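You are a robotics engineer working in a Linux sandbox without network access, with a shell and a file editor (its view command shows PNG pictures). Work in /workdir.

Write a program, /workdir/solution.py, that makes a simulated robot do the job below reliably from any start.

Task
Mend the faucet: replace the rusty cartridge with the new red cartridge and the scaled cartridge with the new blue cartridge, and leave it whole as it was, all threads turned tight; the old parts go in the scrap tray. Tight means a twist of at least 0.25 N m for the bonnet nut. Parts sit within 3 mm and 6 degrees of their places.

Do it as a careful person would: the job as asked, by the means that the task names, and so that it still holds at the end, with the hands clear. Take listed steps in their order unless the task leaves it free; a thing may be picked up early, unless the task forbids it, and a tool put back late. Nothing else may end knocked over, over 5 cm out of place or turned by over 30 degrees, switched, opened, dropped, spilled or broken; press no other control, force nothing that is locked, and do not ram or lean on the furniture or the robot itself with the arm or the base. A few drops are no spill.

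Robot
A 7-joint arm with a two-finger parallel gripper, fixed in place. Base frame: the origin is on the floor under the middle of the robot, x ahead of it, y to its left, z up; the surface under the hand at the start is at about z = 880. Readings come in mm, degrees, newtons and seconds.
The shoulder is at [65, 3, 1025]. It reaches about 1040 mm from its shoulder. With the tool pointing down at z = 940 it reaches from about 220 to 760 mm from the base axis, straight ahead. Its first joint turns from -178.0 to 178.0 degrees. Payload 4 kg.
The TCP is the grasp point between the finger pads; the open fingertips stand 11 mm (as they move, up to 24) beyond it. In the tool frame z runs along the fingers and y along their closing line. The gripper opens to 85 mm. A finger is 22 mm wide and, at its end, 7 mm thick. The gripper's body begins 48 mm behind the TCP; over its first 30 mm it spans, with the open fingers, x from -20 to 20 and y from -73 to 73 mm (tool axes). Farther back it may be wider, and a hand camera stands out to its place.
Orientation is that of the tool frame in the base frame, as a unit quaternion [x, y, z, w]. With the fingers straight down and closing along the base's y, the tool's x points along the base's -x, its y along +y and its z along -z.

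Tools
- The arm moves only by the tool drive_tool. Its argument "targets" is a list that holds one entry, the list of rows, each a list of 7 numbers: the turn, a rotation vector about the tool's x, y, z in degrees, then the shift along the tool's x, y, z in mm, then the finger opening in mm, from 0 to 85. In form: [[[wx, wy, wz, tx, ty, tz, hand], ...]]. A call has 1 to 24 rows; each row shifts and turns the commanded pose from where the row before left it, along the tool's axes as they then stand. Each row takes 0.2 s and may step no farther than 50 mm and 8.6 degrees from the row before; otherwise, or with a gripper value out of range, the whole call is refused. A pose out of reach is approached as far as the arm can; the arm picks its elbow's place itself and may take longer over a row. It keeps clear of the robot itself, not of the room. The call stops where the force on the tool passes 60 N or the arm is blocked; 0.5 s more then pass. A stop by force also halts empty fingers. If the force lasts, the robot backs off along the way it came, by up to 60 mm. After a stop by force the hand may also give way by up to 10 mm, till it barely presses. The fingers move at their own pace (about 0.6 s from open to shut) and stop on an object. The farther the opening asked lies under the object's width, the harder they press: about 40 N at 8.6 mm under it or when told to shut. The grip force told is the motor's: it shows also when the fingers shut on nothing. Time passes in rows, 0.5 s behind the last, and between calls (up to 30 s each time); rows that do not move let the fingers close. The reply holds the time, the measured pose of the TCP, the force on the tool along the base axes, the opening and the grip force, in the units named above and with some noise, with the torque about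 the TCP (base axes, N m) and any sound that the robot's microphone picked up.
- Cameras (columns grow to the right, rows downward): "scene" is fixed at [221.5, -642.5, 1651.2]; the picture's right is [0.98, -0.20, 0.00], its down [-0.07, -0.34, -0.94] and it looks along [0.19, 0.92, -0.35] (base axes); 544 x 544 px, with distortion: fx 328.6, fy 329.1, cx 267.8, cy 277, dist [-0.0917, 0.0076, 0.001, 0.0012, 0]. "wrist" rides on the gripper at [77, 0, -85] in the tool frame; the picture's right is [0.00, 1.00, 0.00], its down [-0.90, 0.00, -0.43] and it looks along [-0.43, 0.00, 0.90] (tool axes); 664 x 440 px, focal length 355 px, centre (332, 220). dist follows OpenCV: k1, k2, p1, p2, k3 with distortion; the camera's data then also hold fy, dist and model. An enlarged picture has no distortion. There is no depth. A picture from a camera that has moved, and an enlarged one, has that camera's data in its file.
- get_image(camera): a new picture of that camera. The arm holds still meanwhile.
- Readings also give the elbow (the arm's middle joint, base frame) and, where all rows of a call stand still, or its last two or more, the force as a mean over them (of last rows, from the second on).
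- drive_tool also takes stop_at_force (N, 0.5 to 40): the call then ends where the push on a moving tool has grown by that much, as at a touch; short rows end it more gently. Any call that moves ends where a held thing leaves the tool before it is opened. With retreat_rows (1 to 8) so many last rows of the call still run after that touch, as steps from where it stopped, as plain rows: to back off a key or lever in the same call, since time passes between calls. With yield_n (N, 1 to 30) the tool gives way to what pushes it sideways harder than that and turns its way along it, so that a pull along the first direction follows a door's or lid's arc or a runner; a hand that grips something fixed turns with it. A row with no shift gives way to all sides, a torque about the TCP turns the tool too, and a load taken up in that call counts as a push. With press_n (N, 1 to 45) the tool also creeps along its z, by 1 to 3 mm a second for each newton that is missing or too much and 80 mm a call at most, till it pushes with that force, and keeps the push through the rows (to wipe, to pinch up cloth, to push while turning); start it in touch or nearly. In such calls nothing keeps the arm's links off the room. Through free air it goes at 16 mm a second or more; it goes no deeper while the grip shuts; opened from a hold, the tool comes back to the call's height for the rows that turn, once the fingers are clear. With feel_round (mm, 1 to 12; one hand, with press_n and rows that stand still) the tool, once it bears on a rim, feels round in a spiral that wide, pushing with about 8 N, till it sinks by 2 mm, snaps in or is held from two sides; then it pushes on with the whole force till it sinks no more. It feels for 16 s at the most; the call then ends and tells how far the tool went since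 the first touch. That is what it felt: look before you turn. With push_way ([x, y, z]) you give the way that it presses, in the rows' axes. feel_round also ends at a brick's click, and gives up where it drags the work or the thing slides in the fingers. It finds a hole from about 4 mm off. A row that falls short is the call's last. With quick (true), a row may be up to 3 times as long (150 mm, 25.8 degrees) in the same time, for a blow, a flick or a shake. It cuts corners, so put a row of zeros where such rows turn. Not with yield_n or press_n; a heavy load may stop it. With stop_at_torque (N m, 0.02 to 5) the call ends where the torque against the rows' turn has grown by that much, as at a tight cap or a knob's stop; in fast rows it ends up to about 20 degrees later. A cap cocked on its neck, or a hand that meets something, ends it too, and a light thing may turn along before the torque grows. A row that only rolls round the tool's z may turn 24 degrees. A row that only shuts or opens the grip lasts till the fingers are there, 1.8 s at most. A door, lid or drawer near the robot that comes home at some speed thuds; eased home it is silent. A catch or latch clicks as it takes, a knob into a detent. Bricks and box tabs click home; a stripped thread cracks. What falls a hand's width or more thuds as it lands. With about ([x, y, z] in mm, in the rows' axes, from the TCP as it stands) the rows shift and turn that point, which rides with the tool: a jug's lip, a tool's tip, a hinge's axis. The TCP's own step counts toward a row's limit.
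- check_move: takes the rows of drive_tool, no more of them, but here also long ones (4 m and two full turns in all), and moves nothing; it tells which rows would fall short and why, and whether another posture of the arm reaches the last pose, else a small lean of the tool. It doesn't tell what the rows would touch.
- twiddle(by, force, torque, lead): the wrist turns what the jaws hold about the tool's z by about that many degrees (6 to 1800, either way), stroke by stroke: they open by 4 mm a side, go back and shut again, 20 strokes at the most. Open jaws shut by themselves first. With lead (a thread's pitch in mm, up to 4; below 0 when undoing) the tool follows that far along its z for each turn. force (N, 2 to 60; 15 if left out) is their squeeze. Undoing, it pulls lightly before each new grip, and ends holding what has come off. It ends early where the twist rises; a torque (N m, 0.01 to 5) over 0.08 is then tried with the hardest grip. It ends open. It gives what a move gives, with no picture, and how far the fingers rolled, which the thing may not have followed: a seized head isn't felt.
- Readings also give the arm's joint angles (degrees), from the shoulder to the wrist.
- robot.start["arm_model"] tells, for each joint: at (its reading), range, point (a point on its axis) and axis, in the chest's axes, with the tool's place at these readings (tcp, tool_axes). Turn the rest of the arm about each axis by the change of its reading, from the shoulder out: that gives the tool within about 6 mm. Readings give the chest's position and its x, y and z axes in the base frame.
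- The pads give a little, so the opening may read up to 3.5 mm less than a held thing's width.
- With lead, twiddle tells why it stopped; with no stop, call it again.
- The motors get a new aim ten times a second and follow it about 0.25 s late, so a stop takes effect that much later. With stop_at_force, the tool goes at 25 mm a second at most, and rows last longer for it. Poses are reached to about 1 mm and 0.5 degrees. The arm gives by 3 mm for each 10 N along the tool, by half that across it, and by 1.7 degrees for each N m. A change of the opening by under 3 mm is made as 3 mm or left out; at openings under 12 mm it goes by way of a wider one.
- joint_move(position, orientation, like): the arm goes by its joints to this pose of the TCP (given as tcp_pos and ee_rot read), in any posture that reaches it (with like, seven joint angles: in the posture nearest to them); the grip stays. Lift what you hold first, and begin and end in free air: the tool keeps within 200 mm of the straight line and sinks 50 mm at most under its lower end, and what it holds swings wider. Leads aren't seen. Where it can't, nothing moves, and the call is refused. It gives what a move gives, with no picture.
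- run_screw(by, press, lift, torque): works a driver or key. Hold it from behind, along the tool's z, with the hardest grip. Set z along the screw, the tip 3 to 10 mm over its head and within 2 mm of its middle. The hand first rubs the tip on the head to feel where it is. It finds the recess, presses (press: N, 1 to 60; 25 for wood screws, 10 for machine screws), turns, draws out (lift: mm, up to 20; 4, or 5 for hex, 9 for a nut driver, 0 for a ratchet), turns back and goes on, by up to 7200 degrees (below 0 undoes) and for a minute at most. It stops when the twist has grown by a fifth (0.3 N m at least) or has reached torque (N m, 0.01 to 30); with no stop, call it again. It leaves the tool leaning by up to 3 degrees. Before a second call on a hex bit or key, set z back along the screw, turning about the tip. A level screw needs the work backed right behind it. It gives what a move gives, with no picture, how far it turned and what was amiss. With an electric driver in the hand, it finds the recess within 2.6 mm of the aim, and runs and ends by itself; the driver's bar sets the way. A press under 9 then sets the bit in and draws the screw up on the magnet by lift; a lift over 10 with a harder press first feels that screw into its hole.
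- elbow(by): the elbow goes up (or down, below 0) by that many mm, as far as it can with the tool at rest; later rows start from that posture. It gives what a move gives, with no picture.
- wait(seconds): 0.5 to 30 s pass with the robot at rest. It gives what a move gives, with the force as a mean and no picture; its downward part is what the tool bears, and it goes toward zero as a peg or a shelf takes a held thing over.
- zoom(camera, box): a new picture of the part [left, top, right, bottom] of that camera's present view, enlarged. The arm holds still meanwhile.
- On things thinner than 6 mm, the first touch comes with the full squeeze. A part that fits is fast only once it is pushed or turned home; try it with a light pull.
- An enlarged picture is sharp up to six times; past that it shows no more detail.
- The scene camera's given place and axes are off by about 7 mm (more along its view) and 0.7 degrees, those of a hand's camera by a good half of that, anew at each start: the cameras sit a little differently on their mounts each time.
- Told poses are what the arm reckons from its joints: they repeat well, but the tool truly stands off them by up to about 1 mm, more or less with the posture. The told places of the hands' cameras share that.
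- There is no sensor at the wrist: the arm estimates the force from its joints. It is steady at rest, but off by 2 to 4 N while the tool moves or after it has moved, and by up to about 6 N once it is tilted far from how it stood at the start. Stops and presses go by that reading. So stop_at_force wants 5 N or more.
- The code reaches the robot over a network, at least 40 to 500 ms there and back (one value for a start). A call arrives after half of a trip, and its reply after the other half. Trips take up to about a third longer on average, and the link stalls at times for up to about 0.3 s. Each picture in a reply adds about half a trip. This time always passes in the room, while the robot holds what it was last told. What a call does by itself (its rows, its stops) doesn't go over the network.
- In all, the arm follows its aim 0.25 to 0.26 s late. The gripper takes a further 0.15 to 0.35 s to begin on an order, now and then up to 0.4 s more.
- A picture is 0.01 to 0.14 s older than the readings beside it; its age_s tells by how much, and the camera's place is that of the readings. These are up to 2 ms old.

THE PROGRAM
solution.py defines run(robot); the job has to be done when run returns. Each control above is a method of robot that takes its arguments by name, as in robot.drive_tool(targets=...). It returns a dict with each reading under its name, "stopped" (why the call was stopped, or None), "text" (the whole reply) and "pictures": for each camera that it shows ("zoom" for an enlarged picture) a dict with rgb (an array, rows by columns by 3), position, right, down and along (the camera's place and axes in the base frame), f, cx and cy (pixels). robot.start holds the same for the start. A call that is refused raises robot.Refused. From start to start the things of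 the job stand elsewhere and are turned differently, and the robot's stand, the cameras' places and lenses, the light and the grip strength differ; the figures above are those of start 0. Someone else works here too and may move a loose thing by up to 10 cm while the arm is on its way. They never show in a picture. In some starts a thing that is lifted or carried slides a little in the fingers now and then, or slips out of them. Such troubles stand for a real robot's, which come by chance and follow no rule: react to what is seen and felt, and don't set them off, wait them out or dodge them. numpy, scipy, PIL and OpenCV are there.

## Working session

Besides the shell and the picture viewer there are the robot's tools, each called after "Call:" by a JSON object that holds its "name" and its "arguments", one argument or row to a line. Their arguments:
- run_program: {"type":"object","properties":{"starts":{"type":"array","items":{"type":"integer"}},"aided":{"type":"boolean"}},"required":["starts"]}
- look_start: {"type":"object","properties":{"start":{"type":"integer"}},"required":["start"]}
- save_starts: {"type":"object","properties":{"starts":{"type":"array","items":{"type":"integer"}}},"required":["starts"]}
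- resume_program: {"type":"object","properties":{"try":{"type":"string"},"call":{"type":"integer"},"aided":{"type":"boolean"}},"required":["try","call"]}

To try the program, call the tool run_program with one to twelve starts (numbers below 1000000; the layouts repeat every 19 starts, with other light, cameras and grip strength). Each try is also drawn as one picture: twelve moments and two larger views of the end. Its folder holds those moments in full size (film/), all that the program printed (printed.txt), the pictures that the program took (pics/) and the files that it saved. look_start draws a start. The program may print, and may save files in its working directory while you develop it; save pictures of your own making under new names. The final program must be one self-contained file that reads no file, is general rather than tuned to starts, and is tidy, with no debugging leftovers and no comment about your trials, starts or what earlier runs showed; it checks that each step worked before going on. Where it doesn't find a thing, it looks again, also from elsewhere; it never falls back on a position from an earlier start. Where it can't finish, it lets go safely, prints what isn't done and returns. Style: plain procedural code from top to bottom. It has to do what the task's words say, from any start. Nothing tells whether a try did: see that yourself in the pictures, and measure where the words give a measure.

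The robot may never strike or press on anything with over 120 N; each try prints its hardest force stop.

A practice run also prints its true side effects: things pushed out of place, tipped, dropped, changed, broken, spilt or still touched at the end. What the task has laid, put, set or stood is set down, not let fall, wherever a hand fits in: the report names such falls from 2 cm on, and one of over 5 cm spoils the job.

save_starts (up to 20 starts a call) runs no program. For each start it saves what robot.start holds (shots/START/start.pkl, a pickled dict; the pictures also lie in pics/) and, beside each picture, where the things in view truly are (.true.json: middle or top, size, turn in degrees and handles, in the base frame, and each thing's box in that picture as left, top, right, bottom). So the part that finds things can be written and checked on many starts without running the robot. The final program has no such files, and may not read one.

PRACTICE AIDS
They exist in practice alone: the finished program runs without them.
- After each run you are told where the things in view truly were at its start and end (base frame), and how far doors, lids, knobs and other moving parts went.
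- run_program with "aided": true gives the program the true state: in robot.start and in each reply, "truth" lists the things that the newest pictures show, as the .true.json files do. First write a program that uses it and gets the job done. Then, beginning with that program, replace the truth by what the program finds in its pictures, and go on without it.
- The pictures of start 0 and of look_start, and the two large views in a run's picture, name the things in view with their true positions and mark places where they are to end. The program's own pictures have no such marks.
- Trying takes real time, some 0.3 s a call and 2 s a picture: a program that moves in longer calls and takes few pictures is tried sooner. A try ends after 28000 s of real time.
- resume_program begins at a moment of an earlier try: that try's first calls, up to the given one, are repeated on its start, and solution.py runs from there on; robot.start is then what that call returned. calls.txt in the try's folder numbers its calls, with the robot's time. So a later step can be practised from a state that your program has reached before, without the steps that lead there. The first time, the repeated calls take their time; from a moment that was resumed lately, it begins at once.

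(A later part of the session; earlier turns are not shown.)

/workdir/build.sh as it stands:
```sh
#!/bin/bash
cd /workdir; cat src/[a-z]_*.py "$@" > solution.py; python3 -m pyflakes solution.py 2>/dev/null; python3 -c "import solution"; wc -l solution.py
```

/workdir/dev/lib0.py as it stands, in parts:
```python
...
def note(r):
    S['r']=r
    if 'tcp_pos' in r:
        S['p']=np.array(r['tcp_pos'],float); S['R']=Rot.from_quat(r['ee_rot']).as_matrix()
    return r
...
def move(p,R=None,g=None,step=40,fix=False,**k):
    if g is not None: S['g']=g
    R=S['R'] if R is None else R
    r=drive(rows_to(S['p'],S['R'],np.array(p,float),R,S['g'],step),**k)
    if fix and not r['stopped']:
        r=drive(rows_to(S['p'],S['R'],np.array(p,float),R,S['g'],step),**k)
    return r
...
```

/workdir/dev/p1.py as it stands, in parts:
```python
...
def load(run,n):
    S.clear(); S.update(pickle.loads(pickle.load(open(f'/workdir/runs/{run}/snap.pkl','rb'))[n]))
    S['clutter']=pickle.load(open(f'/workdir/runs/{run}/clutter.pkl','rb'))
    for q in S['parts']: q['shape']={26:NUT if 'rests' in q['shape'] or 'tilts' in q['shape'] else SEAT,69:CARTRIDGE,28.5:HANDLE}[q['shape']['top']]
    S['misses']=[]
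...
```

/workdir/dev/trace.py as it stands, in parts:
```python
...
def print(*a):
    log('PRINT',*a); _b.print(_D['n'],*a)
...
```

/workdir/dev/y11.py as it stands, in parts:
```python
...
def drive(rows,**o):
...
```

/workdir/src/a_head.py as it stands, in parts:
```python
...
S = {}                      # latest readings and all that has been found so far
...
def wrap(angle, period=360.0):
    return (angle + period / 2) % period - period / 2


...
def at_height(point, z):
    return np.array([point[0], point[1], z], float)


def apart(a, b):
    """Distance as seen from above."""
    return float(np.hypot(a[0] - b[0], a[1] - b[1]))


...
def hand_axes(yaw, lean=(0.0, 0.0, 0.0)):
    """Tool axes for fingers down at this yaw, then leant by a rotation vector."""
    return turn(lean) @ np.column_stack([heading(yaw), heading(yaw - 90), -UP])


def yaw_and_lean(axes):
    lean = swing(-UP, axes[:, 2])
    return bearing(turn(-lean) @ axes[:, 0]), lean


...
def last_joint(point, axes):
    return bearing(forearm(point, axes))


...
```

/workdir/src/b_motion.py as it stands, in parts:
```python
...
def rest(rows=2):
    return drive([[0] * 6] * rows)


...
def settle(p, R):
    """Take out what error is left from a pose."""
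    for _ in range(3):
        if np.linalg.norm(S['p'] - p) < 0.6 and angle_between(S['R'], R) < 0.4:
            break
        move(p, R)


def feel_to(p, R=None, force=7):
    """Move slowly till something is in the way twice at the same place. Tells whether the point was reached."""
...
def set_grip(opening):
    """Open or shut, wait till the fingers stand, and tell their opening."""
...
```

Call:
{"name": "run_program", "arguments": {
  "starts": [1500,1501,1502,1503,1504,1505,1506,1507,1508,1509,1510,1511]
}}

```text
start 1500: the program ran to its end; ended at 1325 s after 816 calls; force stops 0; side effects: none; picture: runs/062_start1500/film.png
truly, at the start (base frame, mm): red cartridge middle [497.0, 446.0, 915.0], turned -26.0 degrees; blue cartridge middle [506.0, 204.0, 915.0], turned -36.0 degrees; bonnet nut middle [582.0, 325.0, 970.0], turned -180.0 degrees; hot lever handle middle [603.0, 325.0, 1009.0], turned -180.0 degrees; bonnet nut middle [378.0, 325.0, 970.0], turned -180.0 degrees; cold lever handle middle [357.0, 325.0, 1009.0], turned -180.0 degrees; faucet scrap top [733.0, 319.0, 884.0], turned 153.0 degrees; faucet stand middle [480.0, 340.0, 985.0], turned -180.0 degrees
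truly, at the end (base frame, mm): bonnet nut middle [582.0, 325.0, 970.0], turned -171.0 degrees; hot lever handle middle [603.0, 325.0, 1009.0], turned -180.0 degrees; bonnet nut middle [378.0, 325.0, 970.0], turned -172.0 degrees; cold lever handle middle [357.0, 324.0, 1009.0], turned -179.0 degrees; rusty cartridge middle [700.0, 294.0, 919.0], turned 160.0 degrees; scaled cartridge middle [749.0, 309.0, 919.0], turned 140.0 degrees; faucet scrap top [733.0, 319.0, 884.0], turned 153.0 degrees; scrap tray middle [733.0, 319.0, 895.0], turned 153.0 degrees; copper coupling middle [796.0, 125.0, 896.0], turned 25.0 degrees; faucet stand middle [480.0, 340.0, 985.0], turned -180.0 degrees; thread tape spool middle [897.0, 111.0, 888.0], turned 63.0 degrees; drain drawer middle [604.0, 326.0, 761.0], slid to 0.0 (shut 0.0, open 344.0); tool battery middle [720.0, 0.0, 910.0], turned 9.0 degrees; tool battery middle [595.0, 25.0, 910.0], turned -17.0 degrees; thirty amp fuse middle [841.0, 8.0, 887.0], turned 32.0 degrees; trap washer middle [993.0, 129.0, 882.0], turned -60.0 degrees
truly, parts that move: drain drawer slides from 0 (shut) to 344 (open) mm: 0 at the start, 0 to 0 on the way, 0 at the end; tape drawer slides from 0 (shut) to 344 (open) mm: 0 at the start, 0 to 0 on the way, 0 at the end
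Both cartridges are replaced, the faucet is whole again and the old parts are in the scrap tray.

start 1501: the program ran to its end; ended at 1220 s after 842 calls; force stops 0; side effects: none; picture: runs/062_start1501/film.png
truly, at the start (base frame, mm): red cartridge middle [368.0, 52.0, 915.0], turned 35.0 degrees; blue cartridge middle [291.0, 80.0, 915.0], turned 96.0 degrees; bonnet nut middle [532.0, 175.0, 970.0], turned -180.0 degrees; hot lever handle middle [553.0, 175.0, 1009.0], turned -180.0 degrees; bonnet nut middle [328.0, 175.0, 970.0], turned -180.0 degrees; cold lever handle middle [307.0, 175.0, 1009.0], turned -180.0 degrees; rusty cartridge middle [532.0, 175.0, 979.0], turned -180.0 degrees; faucet scrap top [717.0, 168.0, 884.0], turned -172.0 degrees; copper pipe piece middle [377.0, -100.0, 887.0], turned 94.0 degrees; tool battery middle [545.0, -125.0, 910.0], turned -17.0 degrees; copper pipe piece middle [308.0, -120.0, 887.0], turned 83.0 degrees; tool battery middle [670.0, -150.0, 910.0], turned 9.0 degrees; faucet stand middle [430.0, 190.0, 985.0], turned -180.0 degrees
truly, at the end (base frame, mm): bonnet nut middle [532.0, 175.0, 970.0], turned -168.0 degrees; hot lever handle middle [553.0, 175.0, 1009.0], turned 180.0 degrees; bonnet nut middle [328.0, 175.0, 970.0], turned -170.0 degrees; cold lever handle middle [307.0, 175.0, 1010.0], turned -180.0 degrees; rusty cartridge middle [706.0, 129.0, 919.0], turned 180.0 degrees; scaled cartridge middle [694.0, 200.0, 919.0], turned 140.0 degrees; faucet scrap top [717.0, 168.0, 884.0], turned -172.0 degrees; scrap tray middle [717.0, 168.0, 895.0], turned -172.0 degrees; faucet stand middle [430.0, 190.0, 985.0], turned -180.0 degrees; copper coupling middle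 [746.0, -25.0, 896.0], turned 25.0 degrees; drain drawer middle [554.0, 176.0, 761.0], slid to 0.0 (shut 0.0, open 344.0); thread tape spool middle [847.0, -39.0, 888.0], turned 63.0 degrees; tool battery middle [545.0, -125.0, 910.0], turned -17.0 degrees; tool battery middle [670.0, -150.0, 910.0], turned 9.0 degrees; faucet leaflet middle [1021.0, 206.0, 1013.0], turned -179.0 degrees; trap washer middle [943.0, -21.0, 882.0], turned -60.0 degrees
truly, parts that move: drain drawer slides from 0 (shut) to 344 (open) mm: 0 at the start, 0 to 0 on the way, 0 at the end; tape drawer slides from 0 (shut) to 344 (open) mm: 0 at the start, 0 to 0 on the way, 0 at the end
Trying again: the cold bonnet nut has moved.
Both cartridges are replaced, the faucet is whole again and the old parts are in the scrap tray.

start 1502: the program ran to its end; ended at 1361 s after 897 calls; force stops 0; side effects: none; picture: runs/062_start1502/film.png
truly, at the start (base frame, mm): red cartridge middle [114.0, -248.0, 915.0], turned 133.0 degrees; blue cartridge middle [177.0, -234.0, 915.0], turned -42.0 degrees; bonnet nut middle [175.0, -532.0, 970.0], turned 90.0 degrees; hot lever handle middle [175.0, -553.0, 1009.0], turned 90.0 degrees; bonnet nut middle [175.0, -328.0, 970.0], turned 90.0 degrees; cold lever handle middle [175.0, -307.0, 1009.0], turned 90.0 degrees; faucet scrap top [101.0, -642.0, 884.0], turned 89.0 degrees; faucet stand middle [190.0, -430.0, 985.0], turned 90.0 degrees
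truly, at the end (base frame, mm): red cartridge middle [175.0, -532.0, 979.0], turned 90.0 degrees; bonnet nut middle [175.0, -532.0, 970.0], turned 94.0 degrees; hot lever handle middle [175.0, -553.0, 1009.0], turned 90.0 degrees; bonnet nut middle [175.0, -328.0, 970.0], turned 90.0 degrees; cold lever handle middle [175.0, -307.0, 1010.0], turned 90.0 degrees; rusty cartridge middle [66.0, -624.0, 919.0], turned 80.0 degrees; scaled cartridge middle [138.0, -624.0, 919.0], turned 44.0 degrees; faucet scrap top [101.0, -642.0, 884.0], turned 89.0 degrees; scrap tray middle [101.0, -642.0, 895.0], turned 89.0 degrees; faucet stand middle [190.0, -430.0, 985.0], turned 90.0 degrees; tool battery middle [-125.0, -545.0, 910.0], turned -107.0 degrees; drain drawer middle [176.0, -554.0, 761.0], slid to 0.0 (shut 0.0, open 344.0); tool battery middle [-150.0, -670.0, 910.0], turned -81.0 degrees; copper pipe piece middle [-100.0, -377.0, 887.0], turned 4.0 degrees; faucet leaflet middle [177.0, -993.0, 1013.0], turned 89.0 degrees; copper pipe piece middle [-120.0, -308.0, 887.0], turned -7.0 degrees
truly, parts that move: drain drawer slides from 0 (shut) to 344 (open) mm: 0 at the start, 0 to 0 on the way, 0 at the end; tape drawer slides from 0 (shut) to 344 (open) mm: 0 at the start, 0 to 0 on the way, 0 at the end
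Trying again: the hot bonnet nut has moved.
Trying again: the hot bonnet nut has moved.
Trying again: the cold bonnet nut slipped out of the fingers.
Both cartridges are replaced, the faucet is whole again and the old parts are in the scrap tray.

start 1503: the program ran to its end; ended at 1386 s after 802 calls; force stops 0; side effects: none; picture: runs/062_start1503/film.png
truly, at the start (base frame, mm): red cartridge middle [385.0, 50.0, 915.0], turned -107.0 degrees; blue cartridge middle [270.0, -52.0, 915.0], turned -120.0 degrees; bonnet nut middle [570.0, -181.0, 970.0], turned 135.0 degrees; hot lever handle middle [586.0, -197.0, 1009.0], turned 135.0 degrees; bonnet nut middle [427.0, -38.0, 970.0], turned 135.0 degrees; cold lever handle middle [411.0, -22.0, 1009.0], turned 135.0 degrees; scaled cartridge middle [427.0, -38.0, 979.0], turned 135.0 degrees; faucet scrap top [665.0, -317.0, 884.0], turned 149.0 degrees; copper pipe piece middle [267.0, -267.0, 887.0], turned 49.0 degrees; copper pipe piece middle [203.0, -232.0, 887.0], turned 38.0 degrees; tool battery middle [368.0, -403.0, 910.0], turned -62.0 degrees; tool battery middle [439.0, -509.0, 910.0], turned -36.0 degrees; faucet stand middle [509.0, -98.0, 985.0], turned 135.0 degrees
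truly, at the end (base frame, mm): bonnet nut middle [571.0, -181.0, 970.0], turned 139.0 degrees; hot lever handle middle [586.0, -197.0, 1009.0], turned 135.0 degrees; bonnet nut middle [427.0, -38.0, 970.0], turned 126.0 degrees; cold lever handle middle [411.0, -22.0, 1009.0], turned 134.0 degrees; rusty cartridge middle [633.0, -340.0, 919.0], turned 120.0 degrees; scaled cartridge middle [669.0, -278.0, 919.0], turned -180.0 degrees; faucet scrap top [666.0, -317.0, 884.0], turned 149.0 degrees; scrap tray middle [666.0, -317.0, 895.0], turned 149.0 degrees; copper coupling middle [581.0, -474.0, 896.0], turned -20.0 degrees; faucet stand middle [509.0, -99.0, 985.0], turned 135.0 degrees; thread tape spool middle [643.0, -556.0, 888.0], turned 18.0 degrees; tool battery middle [368.0, -403.0, 910.0], turned -62.0 degrees; tool battery middle [439.0, -509.0, 910.0], turned -36.0 degrees; faucet leaflet middle [906.0, -520.0, 1013.0], turned 137.0 degrees; thirty amp fuse middle [530.0, -589.0, 887.0], turned -13.0 degrees; trap washer middle [723.0, -610.0, 882.0], turned -105.0 degrees
truly, parts that move: drain drawer slides from 0 (shut) to 344 (open) mm: 0 at the start, 0 to 0 on the way, 0 at the end
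Both cartridges are replaced, the faucet is whole again and the old parts are in the scrap tray.

start 1504: the program ran to its end; ended at 1380 s after 953 calls; force stops 0; side effects: none; picture: runs/062_start1504/film.png
truly, at the start (base frame, mm): red cartridge middle [261.0, 75.0, 915.0], turned -14.0 degrees; blue cartridge middle [241.0, 140.0, 915.0], turned -11.0 degrees; bonnet nut middle [582.0, 25.0, 970.0], turned -180.0 degrees; hot lever handle middle [603.0, 25.0, 1009.0], turned -180.0 degrees; bonnet nut middle [378.0, 25.0, 970.0], turned -180.0 degrees; cold lever handle middle [357.0, 25.0, 1009.0], turned -180.0 degrees; rusty cartridge middle [582.0, 25.0, 979.0], turned -180.0 degrees; faucet scrap top [718.0, -30.0, 884.0], turned 155.0 degrees; faucet stand middle [480.0, 40.0, 985.0], turned -180.0 degrees; copper pipe piece middle [427.0, -250.0, 887.0], turned 94.0 degrees; copper pipe piece middle [358.0, -270.0, 887.0], turned 83.0 degrees; tool battery middle [595.0, -275.0, 910.0], turned -17.0 degrees; scrap tray middle [718.0, -30.0, 895.0], turned 155.0 degrees
truly, at the end (base frame, mm): red cartridge middle [582.0, 25.0, 979.0], turned 0.0 degrees; bonnet nut middle [582.0, 25.0, 970.0], turned -168.0 degrees; hot lever handle middle [603.0, 25.0, 1009.0], turned -180.0 degrees; bonnet nut middle [378.0, 25.0, 970.0], turned -11.0 degrees; cold lever handle middle [357.0, 25.0, 1010.0], turned -180.0 degrees; rusty cartridge middle [689.0, -57.0, 919.0], turned -180.0 degrees; scaled cartridge middle [718.0, 9.0, 919.0], turned -179.0 degrees; faucet scrap top [718.0, -30.0, 884.0], turned 155.0 degrees; scrap tray middle [718.0, -30.0, 895.0], turned 155.0 degrees; copper coupling middle [796.0,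 -175.0, 896.0], turned 25.0 degrees; faucet stand middle [480.0, 40.0, 985.0], turned 180.0 degrees; thread tape spool middle [897.0, -189.0, 888.0], turned 63.0 degrees; tool battery middle [595.0, -275.0, 910.0], turned -17.0 degrees; tool battery middle [720.0, -300.0, 910.0], turned 9.0 degrees; faucet leaflet middle [1062.0, 35.0, 1013.0], turned -176.0 degrees; thirty amp fuse middle [841.0, -292.0, 887.0], turned 32.0 degrees
truly, parts that move: drain drawer slides from 0 (shut) to 344 (open) mm: 0 at the start, 0 to 0 on the way, 0 at the end
Trying again: the cold bonnet nut slipped out of the fingers.
Trying again: the cold bonnet nut slipped out of the fingers.
Both cartridges are replaced, the faucet is whole again and the old parts are in the scrap tray.

start 1505: the program ran to its end; ended at 1339 s after 840 calls; force stops 0; side effects: none; picture: runs/062_start1505/film.png
truly, at the start (base frame, mm): red cartridge middle [334.0, -57.0, 915.0], turned -166.0 degrees; blue cartridge middle [256.0, -167.0, 915.0], turned -114.0 degrees; bonnet nut middle [535.0, -287.0, 970.0], turned 135.0 degrees; hot lever handle middle [550.0, -303.0, 1009.0], turned 135.0 degrees; bonnet nut middle [391.0, -144.0, 970.0], turned 135.0 degrees; cold lever handle middle [376.0, -128.0, 1009.0], turned 135.0 degrees; faucet scrap top [662.0, -354.0, 884.0], turned 117.0 degrees; copper pipe piece middle [168.0, -338.0, 887.0], turned 38.0 degrees; copper pipe piece middle [231.0, -373.0, 887.0], turned 49.0 degrees; tool battery middle [333.0, -509.0, 910.0], turned -62.0 degrees; faucet stand middle [474.0, -205.0, 985.0], turned 135.0 degrees; tool battery middle [403.0, -615.0, 910.0], turned -36.0 degrees
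truly, at the end (base frame, mm): red cartridge middle [535.0, -287.0, 979.0], turned 135.0 degrees; bonnet nut middle [535.0, -287.0, 970.0], turned 143.0 degrees; hot lever handle middle [551.0, -303.0, 1009.0], turned 135.0 degrees; bonnet nut middle [391.0, -144.0, 970.0], turned 142.0 degrees; cold lever handle middle [376.0, -129.0, 1009.0], turned 135.0 degrees; rusty cartridge middle [623.0, -355.0, 919.0], turned 140.0 degrees; scaled cartridge middle [684.0, -323.0, 919.0], turned 120.0 degrees; faucet scrap top [662.0, -354.0, 884.0], turned 117.0 degrees; scrap tray middle [662.0, -354.0, 895.0], turned 117.0 degrees; faucet stand middle [474.0, -205.0, 985.0], turned 135.0 degrees; drain drawer middle [552.0, -303.0, 761.0], slid to 0.0 (shut 0.0, open 344.0); copper coupling middle [546.0, -580.0, 896.0], turned -20.0 degrees; thread tape spool middle [607.0, -662.0, 888.0], turned 18.0 degrees; tool battery middle [333.0, -509.0, 910.0], turned -62.0 degrees; faucet leaflet middle [899.0, -628.0, 1013.0], turned 130.0 degrees; tool battery middle [403.0, -615.0, 910.0], turned -36.0 degrees
truly, parts that move: drain drawer slides from 0 (shut) to 344 (open) mm: 0 at the start, 0 to 0 on the way, 0 at the end; tape drawer slides from 0 (shut) to 344 (open) mm: 0 at the start, 0 to 0 on the way, 0 at the end
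Both cartridges are replaced, the faucet is whole again and the old parts are in the scrap tray.

start 1506: the program ran to its end; ended at 1574 s after 1086 calls; force stops 0; side effects: none; picture: runs/062_start1506/film.png
truly, at the start (base frame, mm): red cartridge middle [657.0, 308.0, 915.0], turned -166.0 degrees; blue cartridge middle [263.0, 155.0, 915.0], turned 108.0 degrees; bonnet nut middle [582.0, 225.0, 970.0], turned -180.0 degrees; hot lever handle middle [603.0, 225.0, 1009.0], turned -180.0 degrees; bonnet nut middle [378.0, 225.0, 970.0], turned -180.0 degrees; cold lever handle middle [357.0, 225.0, 1009.0], turned -180.0 degrees; scaled cartridge middle [378.0, 225.0, 979.0], turned -180.0 degrees; faucet scrap top [725.0, 156.0, 884.0], turned -179.0 degrees; faucet stand middle [480.0, 240.0, 985.0], turned -180.0 degrees
truly, at the end (base frame, mm): bonnet nut middle [582.0, 225.0, 970.0], turned 162.0 degrees; hot lever handle middle [603.0, 225.0, 1009.0], turned 180.0 degrees; bonnet nut middle [379.0, 224.0, 970.0], turned 164.0 degrees; cold lever handle middle [357.0, 224.0, 1010.0], turned -180.0 degrees; rusty cartridge middle [706.0, 121.0, 919.0], turned 160.0 degrees; scaled cartridge middle [706.0, 192.0, 919.0], turned -160.0 degrees; faucet scrap top [725.0, 156.0, 884.0], turned -179.0 degrees; scrap tray middle [725.0, 156.0, 895.0], turned -179.0 degrees; faucet stand middle [480.0, 240.0, 985.0], turned -180.0 degrees; copper coupling middle [796.0, 25.0, 896.0], turned 25.0 degrees; tool battery middle [595.0, -75.0, 910.0], turned -17.0 degrees; tool battery middle [720.0, -100.0, 910.0], turned 9.0 degrees; thread tape spool middle [897.0, 11.0, 888.0], turned 63.0 degrees; thirty amp fuse middle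 [841.0, -92.0, 887.0], turned 32.0 degrees; copper pipe piece middle [427.0, -50.0, 887.0], turned 94.0 degrees; trap washer middle [993.0, 29.0, 882.0], turned -60.0 degrees
truly, parts that move: drain drawer slides from 0 (shut) to 344 (open) mm: 0 at the start, 0 to 0 on the way, 0 at the end; tape drawer slides from 0 (shut) to 344 (open) mm: 0 at the start, 0 to 0 on the way, 0 at the end
Trying again: the red cartridge sits twisted.
Trying again: the cold bonnet nut slipped out of the fingers.
Trying again: the cold handle slipped out of the fingers.
Both cartridges are replaced, the faucet is whole again and the old parts are in the scrap tray.

start 1507: the program ran to its end; ended at 1237 s after 889 calls; force stops 0; side effects: none; picture: runs/062_start1507/film.png
truly, at the start (base frame, mm): red cartridge middle [241.0, -84.0, 915.0], turned 93.0 degrees; blue cartridge middle [299.0, -7.0, 915.0], turned 173.0 degrees; bonnet nut middle [535.0, -217.0, 970.0], turned 135.0 degrees; hot lever handle middle [550.0, -232.0, 1009.0], turned 135.0 degrees; bonnet nut middle [391.0, -73.0, 970.0], turned 135.0 degrees; cold lever handle middle [376.0, -58.0, 1009.0], turned 135.0 degrees; rusty cartridge middle [535.0, -217.0, 979.0], turned 135.0 degrees; scaled cartridge middle [391.0, -73.0, 979.0], turned 135.0 degrees; faucet scrap top [590.0, -373.0, 884.0], turned 148.0 degrees; copper pipe piece middle [231.0, -302.0, 887.0], turned 49.0 degrees; copper pipe piece middle [168.0, -267.0, 887.0], turned 38.0 degrees; tool battery middle [333.0, -438.0, 910.0], turned -62.0 degrees; faucet stand middle [474.0, -134.0, 985.0], turned 135.0 degrees; tool battery middle [403.0, -544.0, 910.0], turned -36.0 degrees
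truly, at the end (base frame, mm): bonnet nut middle [535.0, -217.0, 970.0], turned 147.0 degrees; hot lever handle middle [551.0, -232.0, 1009.0], turned 135.0 degrees; bonnet nut middle [391.0, -73.0, 970.0], turned 145.0 degrees; cold lever handle middle [376.0, -58.0, 1009.0], turned 134.0 degrees; rusty cartridge middle [577.0, -364.0, 919.0], turned 120.0 degrees; scaled cartridge middle [625.0, -352.0, 919.0], turned 140.0 degrees; faucet scrap top [591.0, -373.0, 884.0], turned 148.0 degrees; scrap tray middle [591.0, -373.0, 895.0], turned 148.0 degrees; copper coupling middle [546.0, -509.0, 896.0], turned -20.0 degrees; thread tape spool middle [607.0, -591.0, 888.0], turned 18.0 degrees; faucet stand middle [474.0, -134.0, 985.0], turned 135.0 degrees; tool battery middle [403.0, -544.0, 910.0], turned -36.0 degrees; tool battery middle [333.0, -438.0, 910.0], turned -62.0 degrees; thirty amp fuse middle [495.0, -625.0, 887.0], turned -13.0 degrees; trap washer middle [688.0, -646.0, 882.0], turned -105.0 degrees; faucet leaflet middle [884.0, -573.0, 1013.0], turned 127.0 degrees
truly, parts that move: drain drawer slides from 0 (shut) to 344 (open) mm: 0 at the start, 0 to 0 on the way, 0 at the end
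Trying again: the red cartridge sits twisted.
Both cartridges are replaced, the faucet is whole again and the old parts are in the scrap tray.

start 1508: the program ran to its end; ended at 1268 s after 834 calls; force stops 0; side effects: none; picture: runs/062_start1508/film.png
truly, at the start (base frame, mm): red cartridge middle [244.0, 300.0, 915.0], turned -147.0 degrees; blue cartridge middle [371.0, 146.0, 915.0], turned 45.0 degrees; bonnet nut middle [532.0, 275.0, 970.0], turned -180.0 degrees; hot lever handle middle [553.0, 275.0, 1009.0], turned -180.0 degrees; bonnet nut middle [328.0, 275.0, 970.0], turned -180.0 degrees; cold lever handle middle [307.0, 275.0, 1009.0], turned -180.0 degrees; faucet scrap top [647.0, 190.0, 884.0], turned -176.0 degrees; faucet stand middle [430.0, 290.0, 985.0], turned -180.0 degrees; copper pipe piece middle [377.0, 0.0, 887.0], turned 94.0 degrees; tool battery middle [545.0, -25.0, 910.0], turned -17.0 degrees; scrap tray middle [647.0, 190.0, 895.0], turned -176.0 degrees; copper pipe piece middle [308.0, -20.0, 887.0], turned 83.0 degrees; tool battery middle [670.0, -50.0, 910.0], turned 9.0 degrees; copper coupling middle [746.0, 75.0, 896.0], turned 25.0 degrees
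truly, at the end (base frame, mm): red cartridge middle [532.0, 275.0, 979.0], turned 180.0 degrees; bonnet nut middle [531.0, 275.0, 970.0], turned 173.0 degrees; hot lever handle middle [553.0, 275.0, 1009.0], turned 179.0 degrees; bonnet nut middle [328.0, 275.0, 970.0], turned -178.0 degrees; cold lever handle middle [306.0, 275.0, 1009.0], turned 180.0 degrees; rusty cartridge middle [630.0, 155.0, 919.0], turned 166.0 degrees; scaled cartridge middle [627.0, 227.0, 919.0], turned 120.0 degrees; faucet scrap top [647.0, 191.0, 884.0], turned -176.0 degrees; scrap tray middle [647.0, 191.0, 895.0], turned -176.0 degrees; faucet stand middle [430.0, 290.0, 985.0], turned -180.0 degrees; copper coupling middle [746.0, 75.0, 896.0], turned 25.0 degrees; tool battery middle [545.0, -25.0, 910.0], turned -17.0 degrees; tool battery middle [670.0, -50.0, 910.0], turned 9.0 degrees; thread tape spool middle [847.0, 61.0, 888.0], turned 63.0 degrees; thirty amp fuse middle [791.0, -42.0, 887.0], turned 32.0 degrees; faucet leaflet middle [983.0, 253.0, 1013.0], turned 176.0 degrees
truly, parts that move: drain drawer slides from 0 (shut) to 344 (open) mm: 0 at the start, 0 to 0 on the way, 0 at the end
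Both cartridges are replaced, the faucet is whole again and the old parts are in the scrap tray.

start 1509: the program ran to its end; ended at 1124 s after 798 calls; force stops 0; side effects: none; picture: runs/062_start1509/film.png
truly, at the start (base frame, mm): red cartridge middle [443.0, 28.0, 915.0], turned -89.0 degrees; blue cartridge middle [378.0, 19.0, 915.0], turned -116.0 degrees; bonnet nut middle [582.0, 125.0, 970.0], turned -180.0 degrees; hot lever handle middle [603.0, 125.0, 1009.0], turned -180.0 degrees; bonnet nut middle [378.0, 125.0, 970.0], turned -180.0 degrees; cold lever handle middle [357.0, 125.0, 1009.0], turned -180.0 degrees; faucet scrap top [726.0, 108.0, 884.0], turned 157.0 degrees; copper pipe piece middle [358.0, -170.0, 887.0], turned 83.0 degrees; copper pipe piece middle [427.0, -150.0, 887.0], turned 94.0 degrees; tool battery middle [595.0, -175.0, 910.0], turned -17.0 degrees; tool battery middle [720.0, -200.0, 910.0], turned 9.0 degrees; faucet stand middle [480.0, 140.0, 985.0], turned -180.0 degrees
truly, at the end (base frame, mm): bonnet nut middle [582.0, 125.0, 970.0], turned -173.0 degrees; hot lever handle middle [603.0, 125.0, 1009.0], turned 179.0 degrees; bonnet nut middle [378.0, 125.0, 970.0], turned -176.0 degrees; cold lever handle middle [357.0, 125.0, 1010.0], turned 179.0 degrees; rusty cartridge middle [699.0, 82.0, 919.0], turned 180.0 degrees; scaled cartridge middle [724.0, 150.0, 919.0], turned -140.0 degrees; faucet scrap top [726.0, 108.0, 884.0], turned 157.0 degrees; scrap tray middle [726.0, 108.0, 895.0], turned 157.0 degrees; faucet stand middle [480.0, 141.0, 985.0], turned 180.0 degrees; copper coupling middle [796.0, -75.0, 896.0], turned 25.0 degrees; drain drawer middle [604.0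, 126.0, 761.0], slid to 0.0 (shut 0.0, open 344.0); thread tape spool middle [897.0, -89.0, 888.0], turned 63.0 degrees; tool battery middle [595.0, -175.0, 910.0], turned -17.0 degrees; tool battery middle [720.0, -200.0, 910.0], turned 9.0 degrees; faucet leaflet middle [1057.0, 149.0, 1013.0], turned -178.0 degrees; trap washer middle [993.0, -71.0, 882.0], turned -60.0 degrees
truly, parts that move: drain drawer slides from 0 (shut) to 344 (open) mm: 0 at the start, 0 to 0 on the way, 0 at the end; tape drawer slides from 0 (shut) to 344 (open) mm: 0 at the start, 0 to 0 on the way, 0 at the end
Both cartridges are replaced, the faucet is whole again and the old parts are in the scrap tray.

start 1510: the program ran to its end; ended at 1255 s after 856 calls; force stops 0; side effects: none; picture: runs/062_start1510/film.png
truly, at the start (base frame, mm): red cartridge middle [400.0, -252.0, 915.0], turned -135.0 degrees; blue cartridge middle [242.0, -482.0, 915.0], turned 17.0 degrees; bonnet nut middle [375.0, -532.0, 970.0], turned 90.0 degrees; hot lever handle middle [375.0, -553.0, 1009.0], turned 90.0 degrees; bonnet nut middle [375.0, -328.0, 970.0], turned 90.0 degrees; cold lever handle middle [375.0, -307.0, 1009.0], turned 90.0 degrees; scaled cartridge middle [375.0, -328.0, 979.0], turned 90.0 degrees; faucet scrap top [342.0, -663.0, 884.0], turned 95.0 degrees; copper pipe piece middle [100.0, -377.0, 887.0], turned 4.0 degrees; copper pipe piece middle [80.0, -308.0, 887.0], turned -7.0 degrees; tool battery middle [75.0, -545.0, 910.0], turned -107.0 degrees; faucet stand middle [390.0, -430.0, 985.0], turned 90.0 degrees; tool battery middle [50.0, -670.0, 910.0], turned -81.0 degrees
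truly, at the end (base frame, mm): bonnet nut middle [375.0, -532.0, 970.0], turned 99.0 degrees; hot lever handle middle [375.0, -553.0, 1009.0], turned 90.0 degrees; bonnet nut middle [374.0, -328.0, 970.0], turned 126.0 degrees; cold lever handle middle [375.0, -307.0, 1009.0], turned 89.0 degrees; rusty cartridge middle [306.0, -652.0, 919.0], turned 20.0 degrees; scaled cartridge middle [375.0, -684.0, 919.0], turned 79.0 degrees; faucet scrap top [342.0, -663.0, 884.0], turned 95.0 degrees; scrap tray middle [342.0, -663.0, 895.0], turned 95.0 degrees; faucet stand middle [390.0, -430.0, 985.0], turned 90.0 degrees; copper coupling middle [175.0, -746.0, 896.0], turned -65.0 degrees; drain drawer middle [376.0, -554.0, 761.0], slid to 0.0 (shut 0.0, open 344.0); thread tape spool middle [161.0, -847.0, 888.0], turned -27.0 degrees; tool battery middle [75.0, -545.0, 910.0], turned -107.0 degrees; faucet leaflet middle [374.0, -977.0, 1013.0], turned 90.0 degrees; tool battery middle [50.0, -670.0, 910.0], turned -81.0 degrees; trap washer middle [179.0, -943.0, 882.0], turned -150.0 degrees
truly, parts that move: drain drawer slides from 0 (shut) to 344 (open) mm: 0 at the start, 0 to 0 on the way, 0 at the end
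Trying again: the red cartridge has moved.
Both cartridges are replaced, the faucet is whole again and the old parts are in the scrap tray.

start 1511: the program ran to its end; ended at 1471 s after 943 calls; force stops 0; side effects: none; picture: runs/062_start1511/film.png
truly, at the start (base frame, mm): red cartridge middle [450.0, 42.0, 915.0], turned 140.0 degrees; blue cartridge middle [319.0, -24.0, 915.0], turned 23.0 degrees; bonnet nut middle [535.0, -217.0, 970.0], turned 135.0 degrees; hot lever handle middle [550.0, -232.0, 1009.0], turned 135.0 degrees; bonnet nut middle [391.0, -73.0, 970.0], turned 135.0 degrees; cold lever handle middle [376.0, -58.0, 1009.0], turned 135.0 degrees; rusty cartridge middle [535.0, -217.0, 979.0], turned 135.0 degrees; faucet scrap top [663.0, -306.0, 884.0], turned 114.0 degrees; faucet stand middle [474.0, -134.0, 985.0], turned 135.0 degrees; copper pipe piece middle [231.0, -302.0, 887.0], turned 49.0 degrees; tool battery middle [333.0, -438.0, 910.0], turned -62.0 degrees; copper pipe piece middle [168.0, -267.0, 887.0], turned 38.0 degrees; scrap tray middle [663.0, -306.0, 895.0], turned 114.0 degrees; tool battery middle [403.0, -544.0, 910.0], turned -36.0 degrees; copper coupling middle [546.0, -509.0, 896.0], turned -20.0 degrees
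truly, at the end (base frame, mm): bonnet nut middle [535.0, -217.0, 970.0], turned 147.0 degrees; hot lever handle middle [550.0, -232.0, 1009.0], turned 135.0 degrees; bonnet nut middle [391.0, -73.0, 970.0], turned 145.0 degrees; cold lever handle middle [376.0, -57.0, 1009.0], turned 135.0 degrees; rusty cartridge middle [623.0, -303.0, 919.0], turned 140.0 degrees; scaled cartridge middle [688.0, -274.0, 919.0], turned 140.0 degrees; faucet scrap top [663.0, -306.0, 884.0], turned 114.0 degrees; scrap tray middle [663.0, -306.0, 895.0], turned 114.0 degrees; faucet stand middle [474.0, -134.0, 985.0], turned 135.0 degrees; copper coupling middle [546.0, -509.0, 896.0], turned -20.0 degrees; drain drawer middle [552.0, -232.0, 761.0], slid to 0.0 (shut 0.0, open 344.0); faucet leaflet middle [871.0, -550.0, 1013.0], turned 136.0 degrees; thread tape spool middle [607.0, -591.0, 888.0], turned 18.0 degrees; tool battery middle [333.0, -438.0, 910.0], turned -62.0 degrees; tool battery middle [403.0, -544.0, 910.0], turned -36.0 degrees; trap washer middle [688.0, -646.0, 882.0], turned -105.0 degrees
truly, parts that move: drain drawer slides from 0 (shut) to 344 (open) mm: 0 at the start, 0 to 0 on the way, 0 at the end; tape drawer slides from 0 (shut) to 344 (open) mm: 0 at the start, 0 to 0 on the way, 0 at the end
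Trying again: the red cartridge slipped out of the fingers.
Both cartridges are replaced, the faucet is whole again and the old parts are in the scrap tray.
```

```bash
cd /workdir; cat dev/final.py; ls runs/062_start1504 runs/062_start1504/film; grep -n "torque" runs/062_start1504/calls.txt | tail -8 | cut -c1-330
```

```text
import sys,glob,pickle,numpy as np
for run in sorted(glob.glob('/workdir/runs/'+sys.argv[1]),key=lambda r:int(r.split('start')[1])):
    M=pickle.load(open(run+'/meta.pkl','rb')); L={}; F={}
    for n,m in M.items():
        for t in m['truth'] or []:
            if 'centre' in t: L[t['name']]=t; F.setdefault(t['name'],t)
    w=lambda a:(a+90)%180-90
    st=L['faucet stand']
    print(run.split('/')[-1],'stand',np.array(st['centre'])-F['faucet stand']['centre'],' '.join('%s dyaw %+d z%d t%d|'%(k[:4],w(L[k]['yaw']-st['yaw']),L[k]['centre'][2],L[k]['tilt']) for k in ('red cartridge','blue cartridge','hot lever handle','cold lever handle') if k in L))
runs/062_start1504:
calls.txt
film
film.png
pics
printed.txt
solution.py

runs/062_start1504/film:
00_0s.png
01_48s.png
02_85s.png
03_144s.png
04_234s.png
05_321s.png
06_499s.png
07_651s.png
08_801s.png
09_990s.png
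10_1161s.png
11_1380s.png
```

View /workdir/runs/062_start1504/film.png

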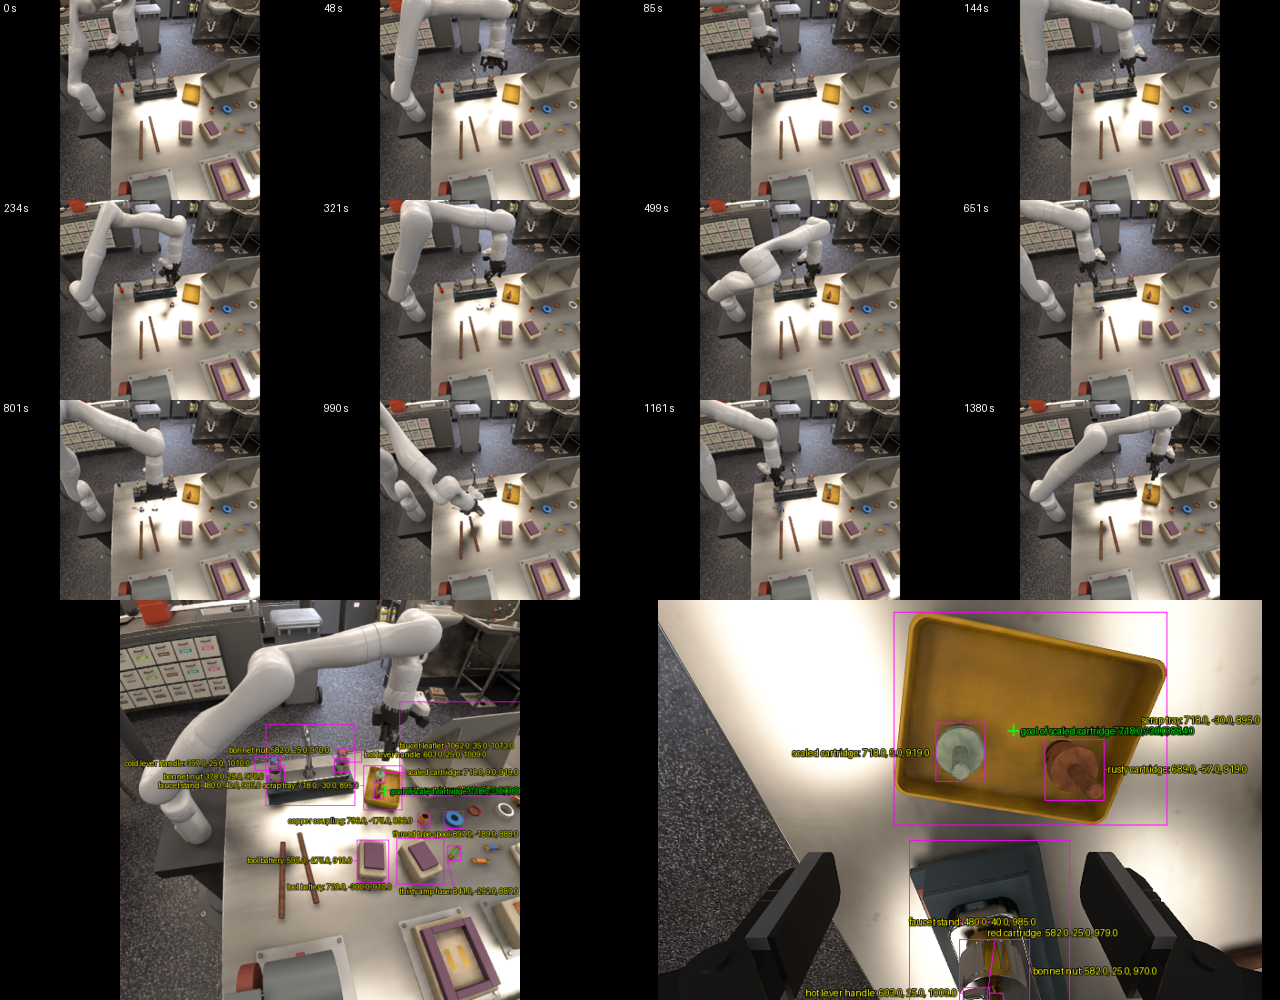

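```bash
cd /workdir; sed -n '1,6p;300,312p' runs/062_start1504/calls.txt | cut -c1-260; ls runs/062_start1504/pics | head -8; ls runs/062_start1504/pics | wc -l; grep -h "stop_at_torque" runs/060_start1400/log.txt | cut -c1-260 | tail -6
```

```text
1 1.1 s drive_tool
2 1.2 s get_image
3 1.3 s get_image
4 7.8 s joint_move
5 7.9 s get_image
6 8.0 s get_image
300 408.3 s drive_tool
301 409.3 s drive_tool
302 410.5 s drive_tool
303 411.5 s drive_tool
304 411.6 s zoom
305 413.1 s drive_tool
306 417.0 s drive_tool
307 418.0 s drive_tool
308 418.7 s drive_tool
309 422.7 s drive_tool
310 423.5 s drive_tool
311 424.2 s drive_tool
312 425.0 s drive_tool
000_scene.json
000_scene.png
000_wrist.json
000_wrist.png
002_scene.json
002_scene.png
003_wrist.json
003_wrist.png
290
 596   988    > drive_tool {'stop_at_torque': 0.5} stop: stopped in row 9: the torque grew by the amount asked; the commanded p [] [ 570.3 -251.8  981.3] F [ 2.1  3.1 -0.2] Tz -0.14 w 42.9 
 603   997    > drive_tool {'stop_at_torque': 0.5} stop: stopped in row 2: the torque grew by the amount asked; the commanded p [] [ 570.3 -251.1  981.4] F [1.9 2.8 0.1] Tz -0.29 w 42.9 
1079  1700    > drive_tool {'stop_at_torque': 0.5} stop: stopped in row 4: the torque grew by the amount asked; the commanded p [] [ 427.  -108.9  981.2] F [-1.1  1.5  0.7] Tz -0.1 w 41.4 
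1088  1712    > drive_tool {'stop_at_torque': 0.5} stop: stopped in row 7: the torque grew by the amount asked; the commanded p [] [ 426.3 -107.9  980.9] F [ 2.   1.6 -0.5] Tz -0.23 w 41.4 
```

```bash
cd /workdir; cat > dev/seat.py <<'EOF'
"the last close picture of each seated new cartridge, and the last of each handle"
import sys,glob,json,os,cv2,numpy as np
from PIL import Image
rows=[]
for run in sorted(glob.glob('/workdir/runs/'+sys.argv[1])):
    if not os.path.isdir(run): continue
    fs=sorted(glob.glob(run+'/pics/*zoom*.json'),key=lambda f:int(os.path.basename(f).split('_')[0]))
    J=[json.load(open(f)) for f in fs]; top=max(j['f'] for j in J); ims={}
    for k,(f,j) in enumerate(zip(fs,J)):
        if j['f']>1300:
            im=np.array(Image.open(f[:-5]+'.png').convert('RGB')); r,g,b=im.astype(int).transpose(2,0,1)
            red,blue=((r>g*1.8)&(r>60)&(g<b*1.5)).mean(),((b>r*1.4)&(b>60)).mean()
            if max(red,blue)>0.05: ims['red' if red>blue else 'blue']=(os.path.basename(f)[:-10],im,j['position'])
    for c in ('red','blue'):
        n,im,p=ims.get(c,('none',np.zeros((440,664,3),np.uint8),[0,0,0]))
        im=cv2.resize(im[:,112:552],(240,240),interpolation=cv2.INTER_AREA)
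        cv2.putText(im,run[-4:]+' '+n+' %d,%d'%tuple(p[:2]),(3,16),0,0.5,(0,255,255),1); rows.append(im)
while len(rows)%8: rows.append(rows[0]*0)
Image.fromarray(np.vstack([np.hstack(rows[k:k+8]) for k in range(0,len(rows),8)])).save('/workdir/v/z.png')
EOF
python3 dev/seat.py '062_*'
```

```text
(no output)
```

View /workdir/v/z.png

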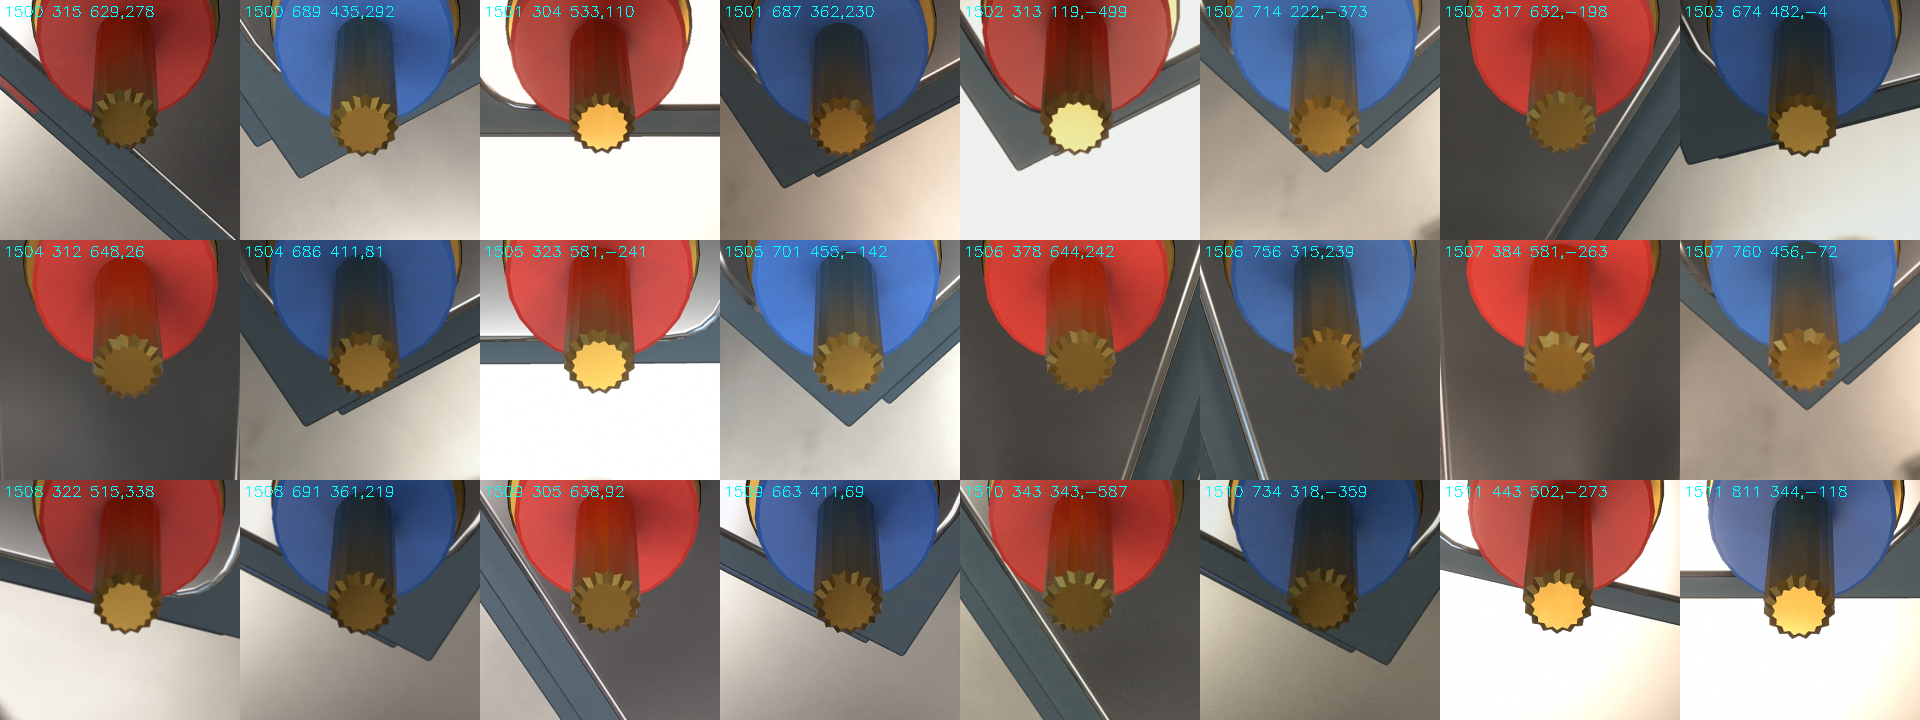

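```bash
cd /workdir; for r in 1504 1510; do echo $r; awk '$4!="drive_tool"{if(run>40)print "run of",run,"then",$0; run=0} $4=="drive_tool"{run++}' runs/062_start$r/calls.txt; done
cat > dev/y12.py <<'EOF'


def run(robot):
    S.update(robot=robot, grip=58, held=None); note(robot.start)
    def nut():
        T=robot.get_image(camera='wrist')['truth']
        return min([t for t in T if t['name']=='bonnet nut'],key=lambda t:apart(t['centre'],S['p']))
    t=nut(); T=robot.get_image(camera='wrist')['truth']; c=np.array(t['centre'],float)
    line=[x for x in T if x['name']=='faucet stand'][0]['yaw']
    R=min((hand_axes(line+s) for s in (90,-90)),key=lambda R:abs(last_joint(c,R)))
    move(at_height(c,1060),R); print('before',nut())
    feel_to(at_height(c,981.3)); settle(at_height(c,981.3),R); print('width',set_grip(0))
    base=rest(3)['wrist_torque'][2]; y0=yaw_and_lean(S['R'])[0]; out=[]
    for k in range(30):
        r=drive([[0,0,1.0,0,0,0]]+[[0]*6]*2); out.append('%.1f:%.2f'%(wrap(yaw_and_lean(S['R'])[0]-y0),r['wrist_torque'][2]-base))
        if abs(r['wrist_torque'][2]-base)>0.33: break
    print('tightening',' '.join(out))
    set_grip(58); move(at_height(c,1060),R); print('after',nut())
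    feel_to(at_height(c,981.3)); settle(at_height(c,981.3),R); set_grip(0)
    base=rest(3)['wrist_torque'][2]; y0=yaw_and_lean(S['R'])[0]; out=[]
    for k in range(24):
        r=drive([[0,0,-1.0,0,0,0]]+[[0]*6]*2); out.append('%.1f:%.2f'%(wrap(yaw_and_lean(S['R'])[0]-y0),r['wrist_torque'][2]-base))
    print('undoing',' '.join(out))
    set_grip(58); move(at_height(c,1060),R); print('after',nut())
EOF
./build.sh dev/y12.py
```

```text
1504
run of 58 then 363 537.7 s elbow
run of 74 then 530 763.3 s zoom
run of 96 then 887 1299.7 s elbow
1510
run of 41 then 180 259.7 s zoom
run of 66 then 403 616.7 s elbow
run of 75 then 580 855.2 s elbow
run of 93 then 800 1187.5 s elbow
1965 solution.py
```

```bash
cd /workdir; sed -n 886,896p runs/062_start1504/calls.txt; sed -n 799,808p runs/062_start1510/calls.txt
```

```text
886 1297.6 s drive_tool
887 1299.7 s elbow
888 1300.8 s drive_tool
889 1301.7 s drive_tool
890 1301.8 s zoom
891 1306.7 s drive_tool
892 1306.7 s zoom
893 1309.2 s drive_tool
894 1310.0 s drive_tool
895 1310.0 s zoom
896 1312.4 s drive_tool
799 1183.8 s drive_tool
800 1187.5 s elbow
801 1188.5 s drive_tool
802 1188.5 s zoom
803 1192.4 s drive_tool
804 1192.5 s zoom
805 1194.2 s drive_tool
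806 1194.9 s drive_tool
807 1195.0 s zoom
808 1196.8 s drive_tool
```

Call:
{"name": "resume_program", "arguments": {
  "try": "062_start1504",
  "call": 890,
  "aided": true
}}

```text
start 1504: the program ran to its end; ended at 1365 s after 51 calls; force stops 0; side effects: none; picture: runs/063_start1504/film.png
truly, at the start (base frame, mm): red cartridge middle [261.0, 75.0, 915.0], turned -14.0 degrees; blue cartridge middle [241.0, 140.0, 915.0], turned -11.0 degrees; bonnet nut middle [582.0, 25.0, 970.0], turned -180.0 degrees; hot lever handle middle [603.0, 25.0, 1009.0], turned -180.0 degrees; bonnet nut middle [378.0, 25.0, 970.0], turned -180.0 degrees; cold lever handle middle [357.0, 25.0, 1009.0], turned -180.0 degrees; rusty cartridge middle [582.0, 25.0, 979.0], turned -180.0 degrees; faucet scrap top [718.0, -30.0, 884.0], turned 155.0 degrees; faucet stand middle [480.0, 40.0, 985.0], turned -180.0 degrees; copper pipe piece middle [427.0, -250.0, 887.0], turned 94.0 degrees; copper pipe piece middle [358.0, -270.0, 887.0], turned 83.0 degrees; tool battery middle [595.0, -275.0, 910.0], turned -17.0 degrees; scrap tray middle [718.0, -30.0, 895.0], turned 155.0 degrees
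truly, at the end (base frame, mm): blue cartridge middle [378.0, 25.0, 979.0], turned -1.0 degrees; bonnet nut middle [582.0, 25.0, 970.0], turned -168.0 degrees; hot lever handle middle [603.0, 25.0, 1009.0], turned -180.0 degrees; bonnet nut middle [378.0, 25.0, 970.0], turned 9.0 degrees; cold lever handle middle [359.0, -89.0, 894.0], turned 163.0 degrees; rusty cartridge middle [689.0, -57.0, 919.0], turned -180.0 degrees; scaled cartridge middle [718.0, 9.0, 919.0], turned -179.0 degrees; faucet scrap top [718.0, -30.0, 884.0], turned 155.0 degrees; faucet stand middle [480.0, 40.0, 985.0], turned 180.0 degrees; copper pipe piece middle [427.0, -250.0, 887.0], turned 94.0 degrees; copper pipe piece middle [358.0, -270.0, 887.0], turned 83.0 degrees; scrap tray middle [718.0, -30.0, 895.0], turned 155.0 degrees; tool battery middle [595.0, -275.0, 910.0], turned -17.0 degrees
before {'name': 'bonnet nut', 'centre': [378.0, 25.0, 970.0], 'size': [43.0, 43.0, 26.0], 'yaw': -11.0, 'tilt': 0, 'foot_top_z': [957.0, 983.0]}
width 42.0
tightening -0.3:0.28 -1.3:0.32 -2.4:0.43
after {'name': 'bonnet nut', 'centre': [378.0, 25.0, 970.0], 'size': [43.0, 43.0, 26.0], 'yaw': -13.0, 'tilt': 0, 'foot_top_z': [957.0, 983.0]}
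undoing 0.2:-0.08 1.1:-0.45 2.2:-0.42 3.2:-0.32 4.4:-0.19 5.2:-0.26 6.7:-0.01 7.5:-0.06 8.4:-0.07 9.8:0.09 10.8:-0.13 11.8:-0.07 12.8:-0.02 13.6:0.10 14.9:-0.07 15.9:-0.08 16.8:-0.02 17.9:-0.10 18.9:0.17 19.9:0.24 20.9:-0.13 21.6:0.11 22.7:0.06 23.7:-0.07
after {'name': 'bonnet nut', 'centre': [378.0, 25.0, 970.0], 'size': [43.0, 43.0, 26.0], 'yaw': 9.0, 'tilt': 0, 'foot_top_z': [957.0, 983.0]}
```

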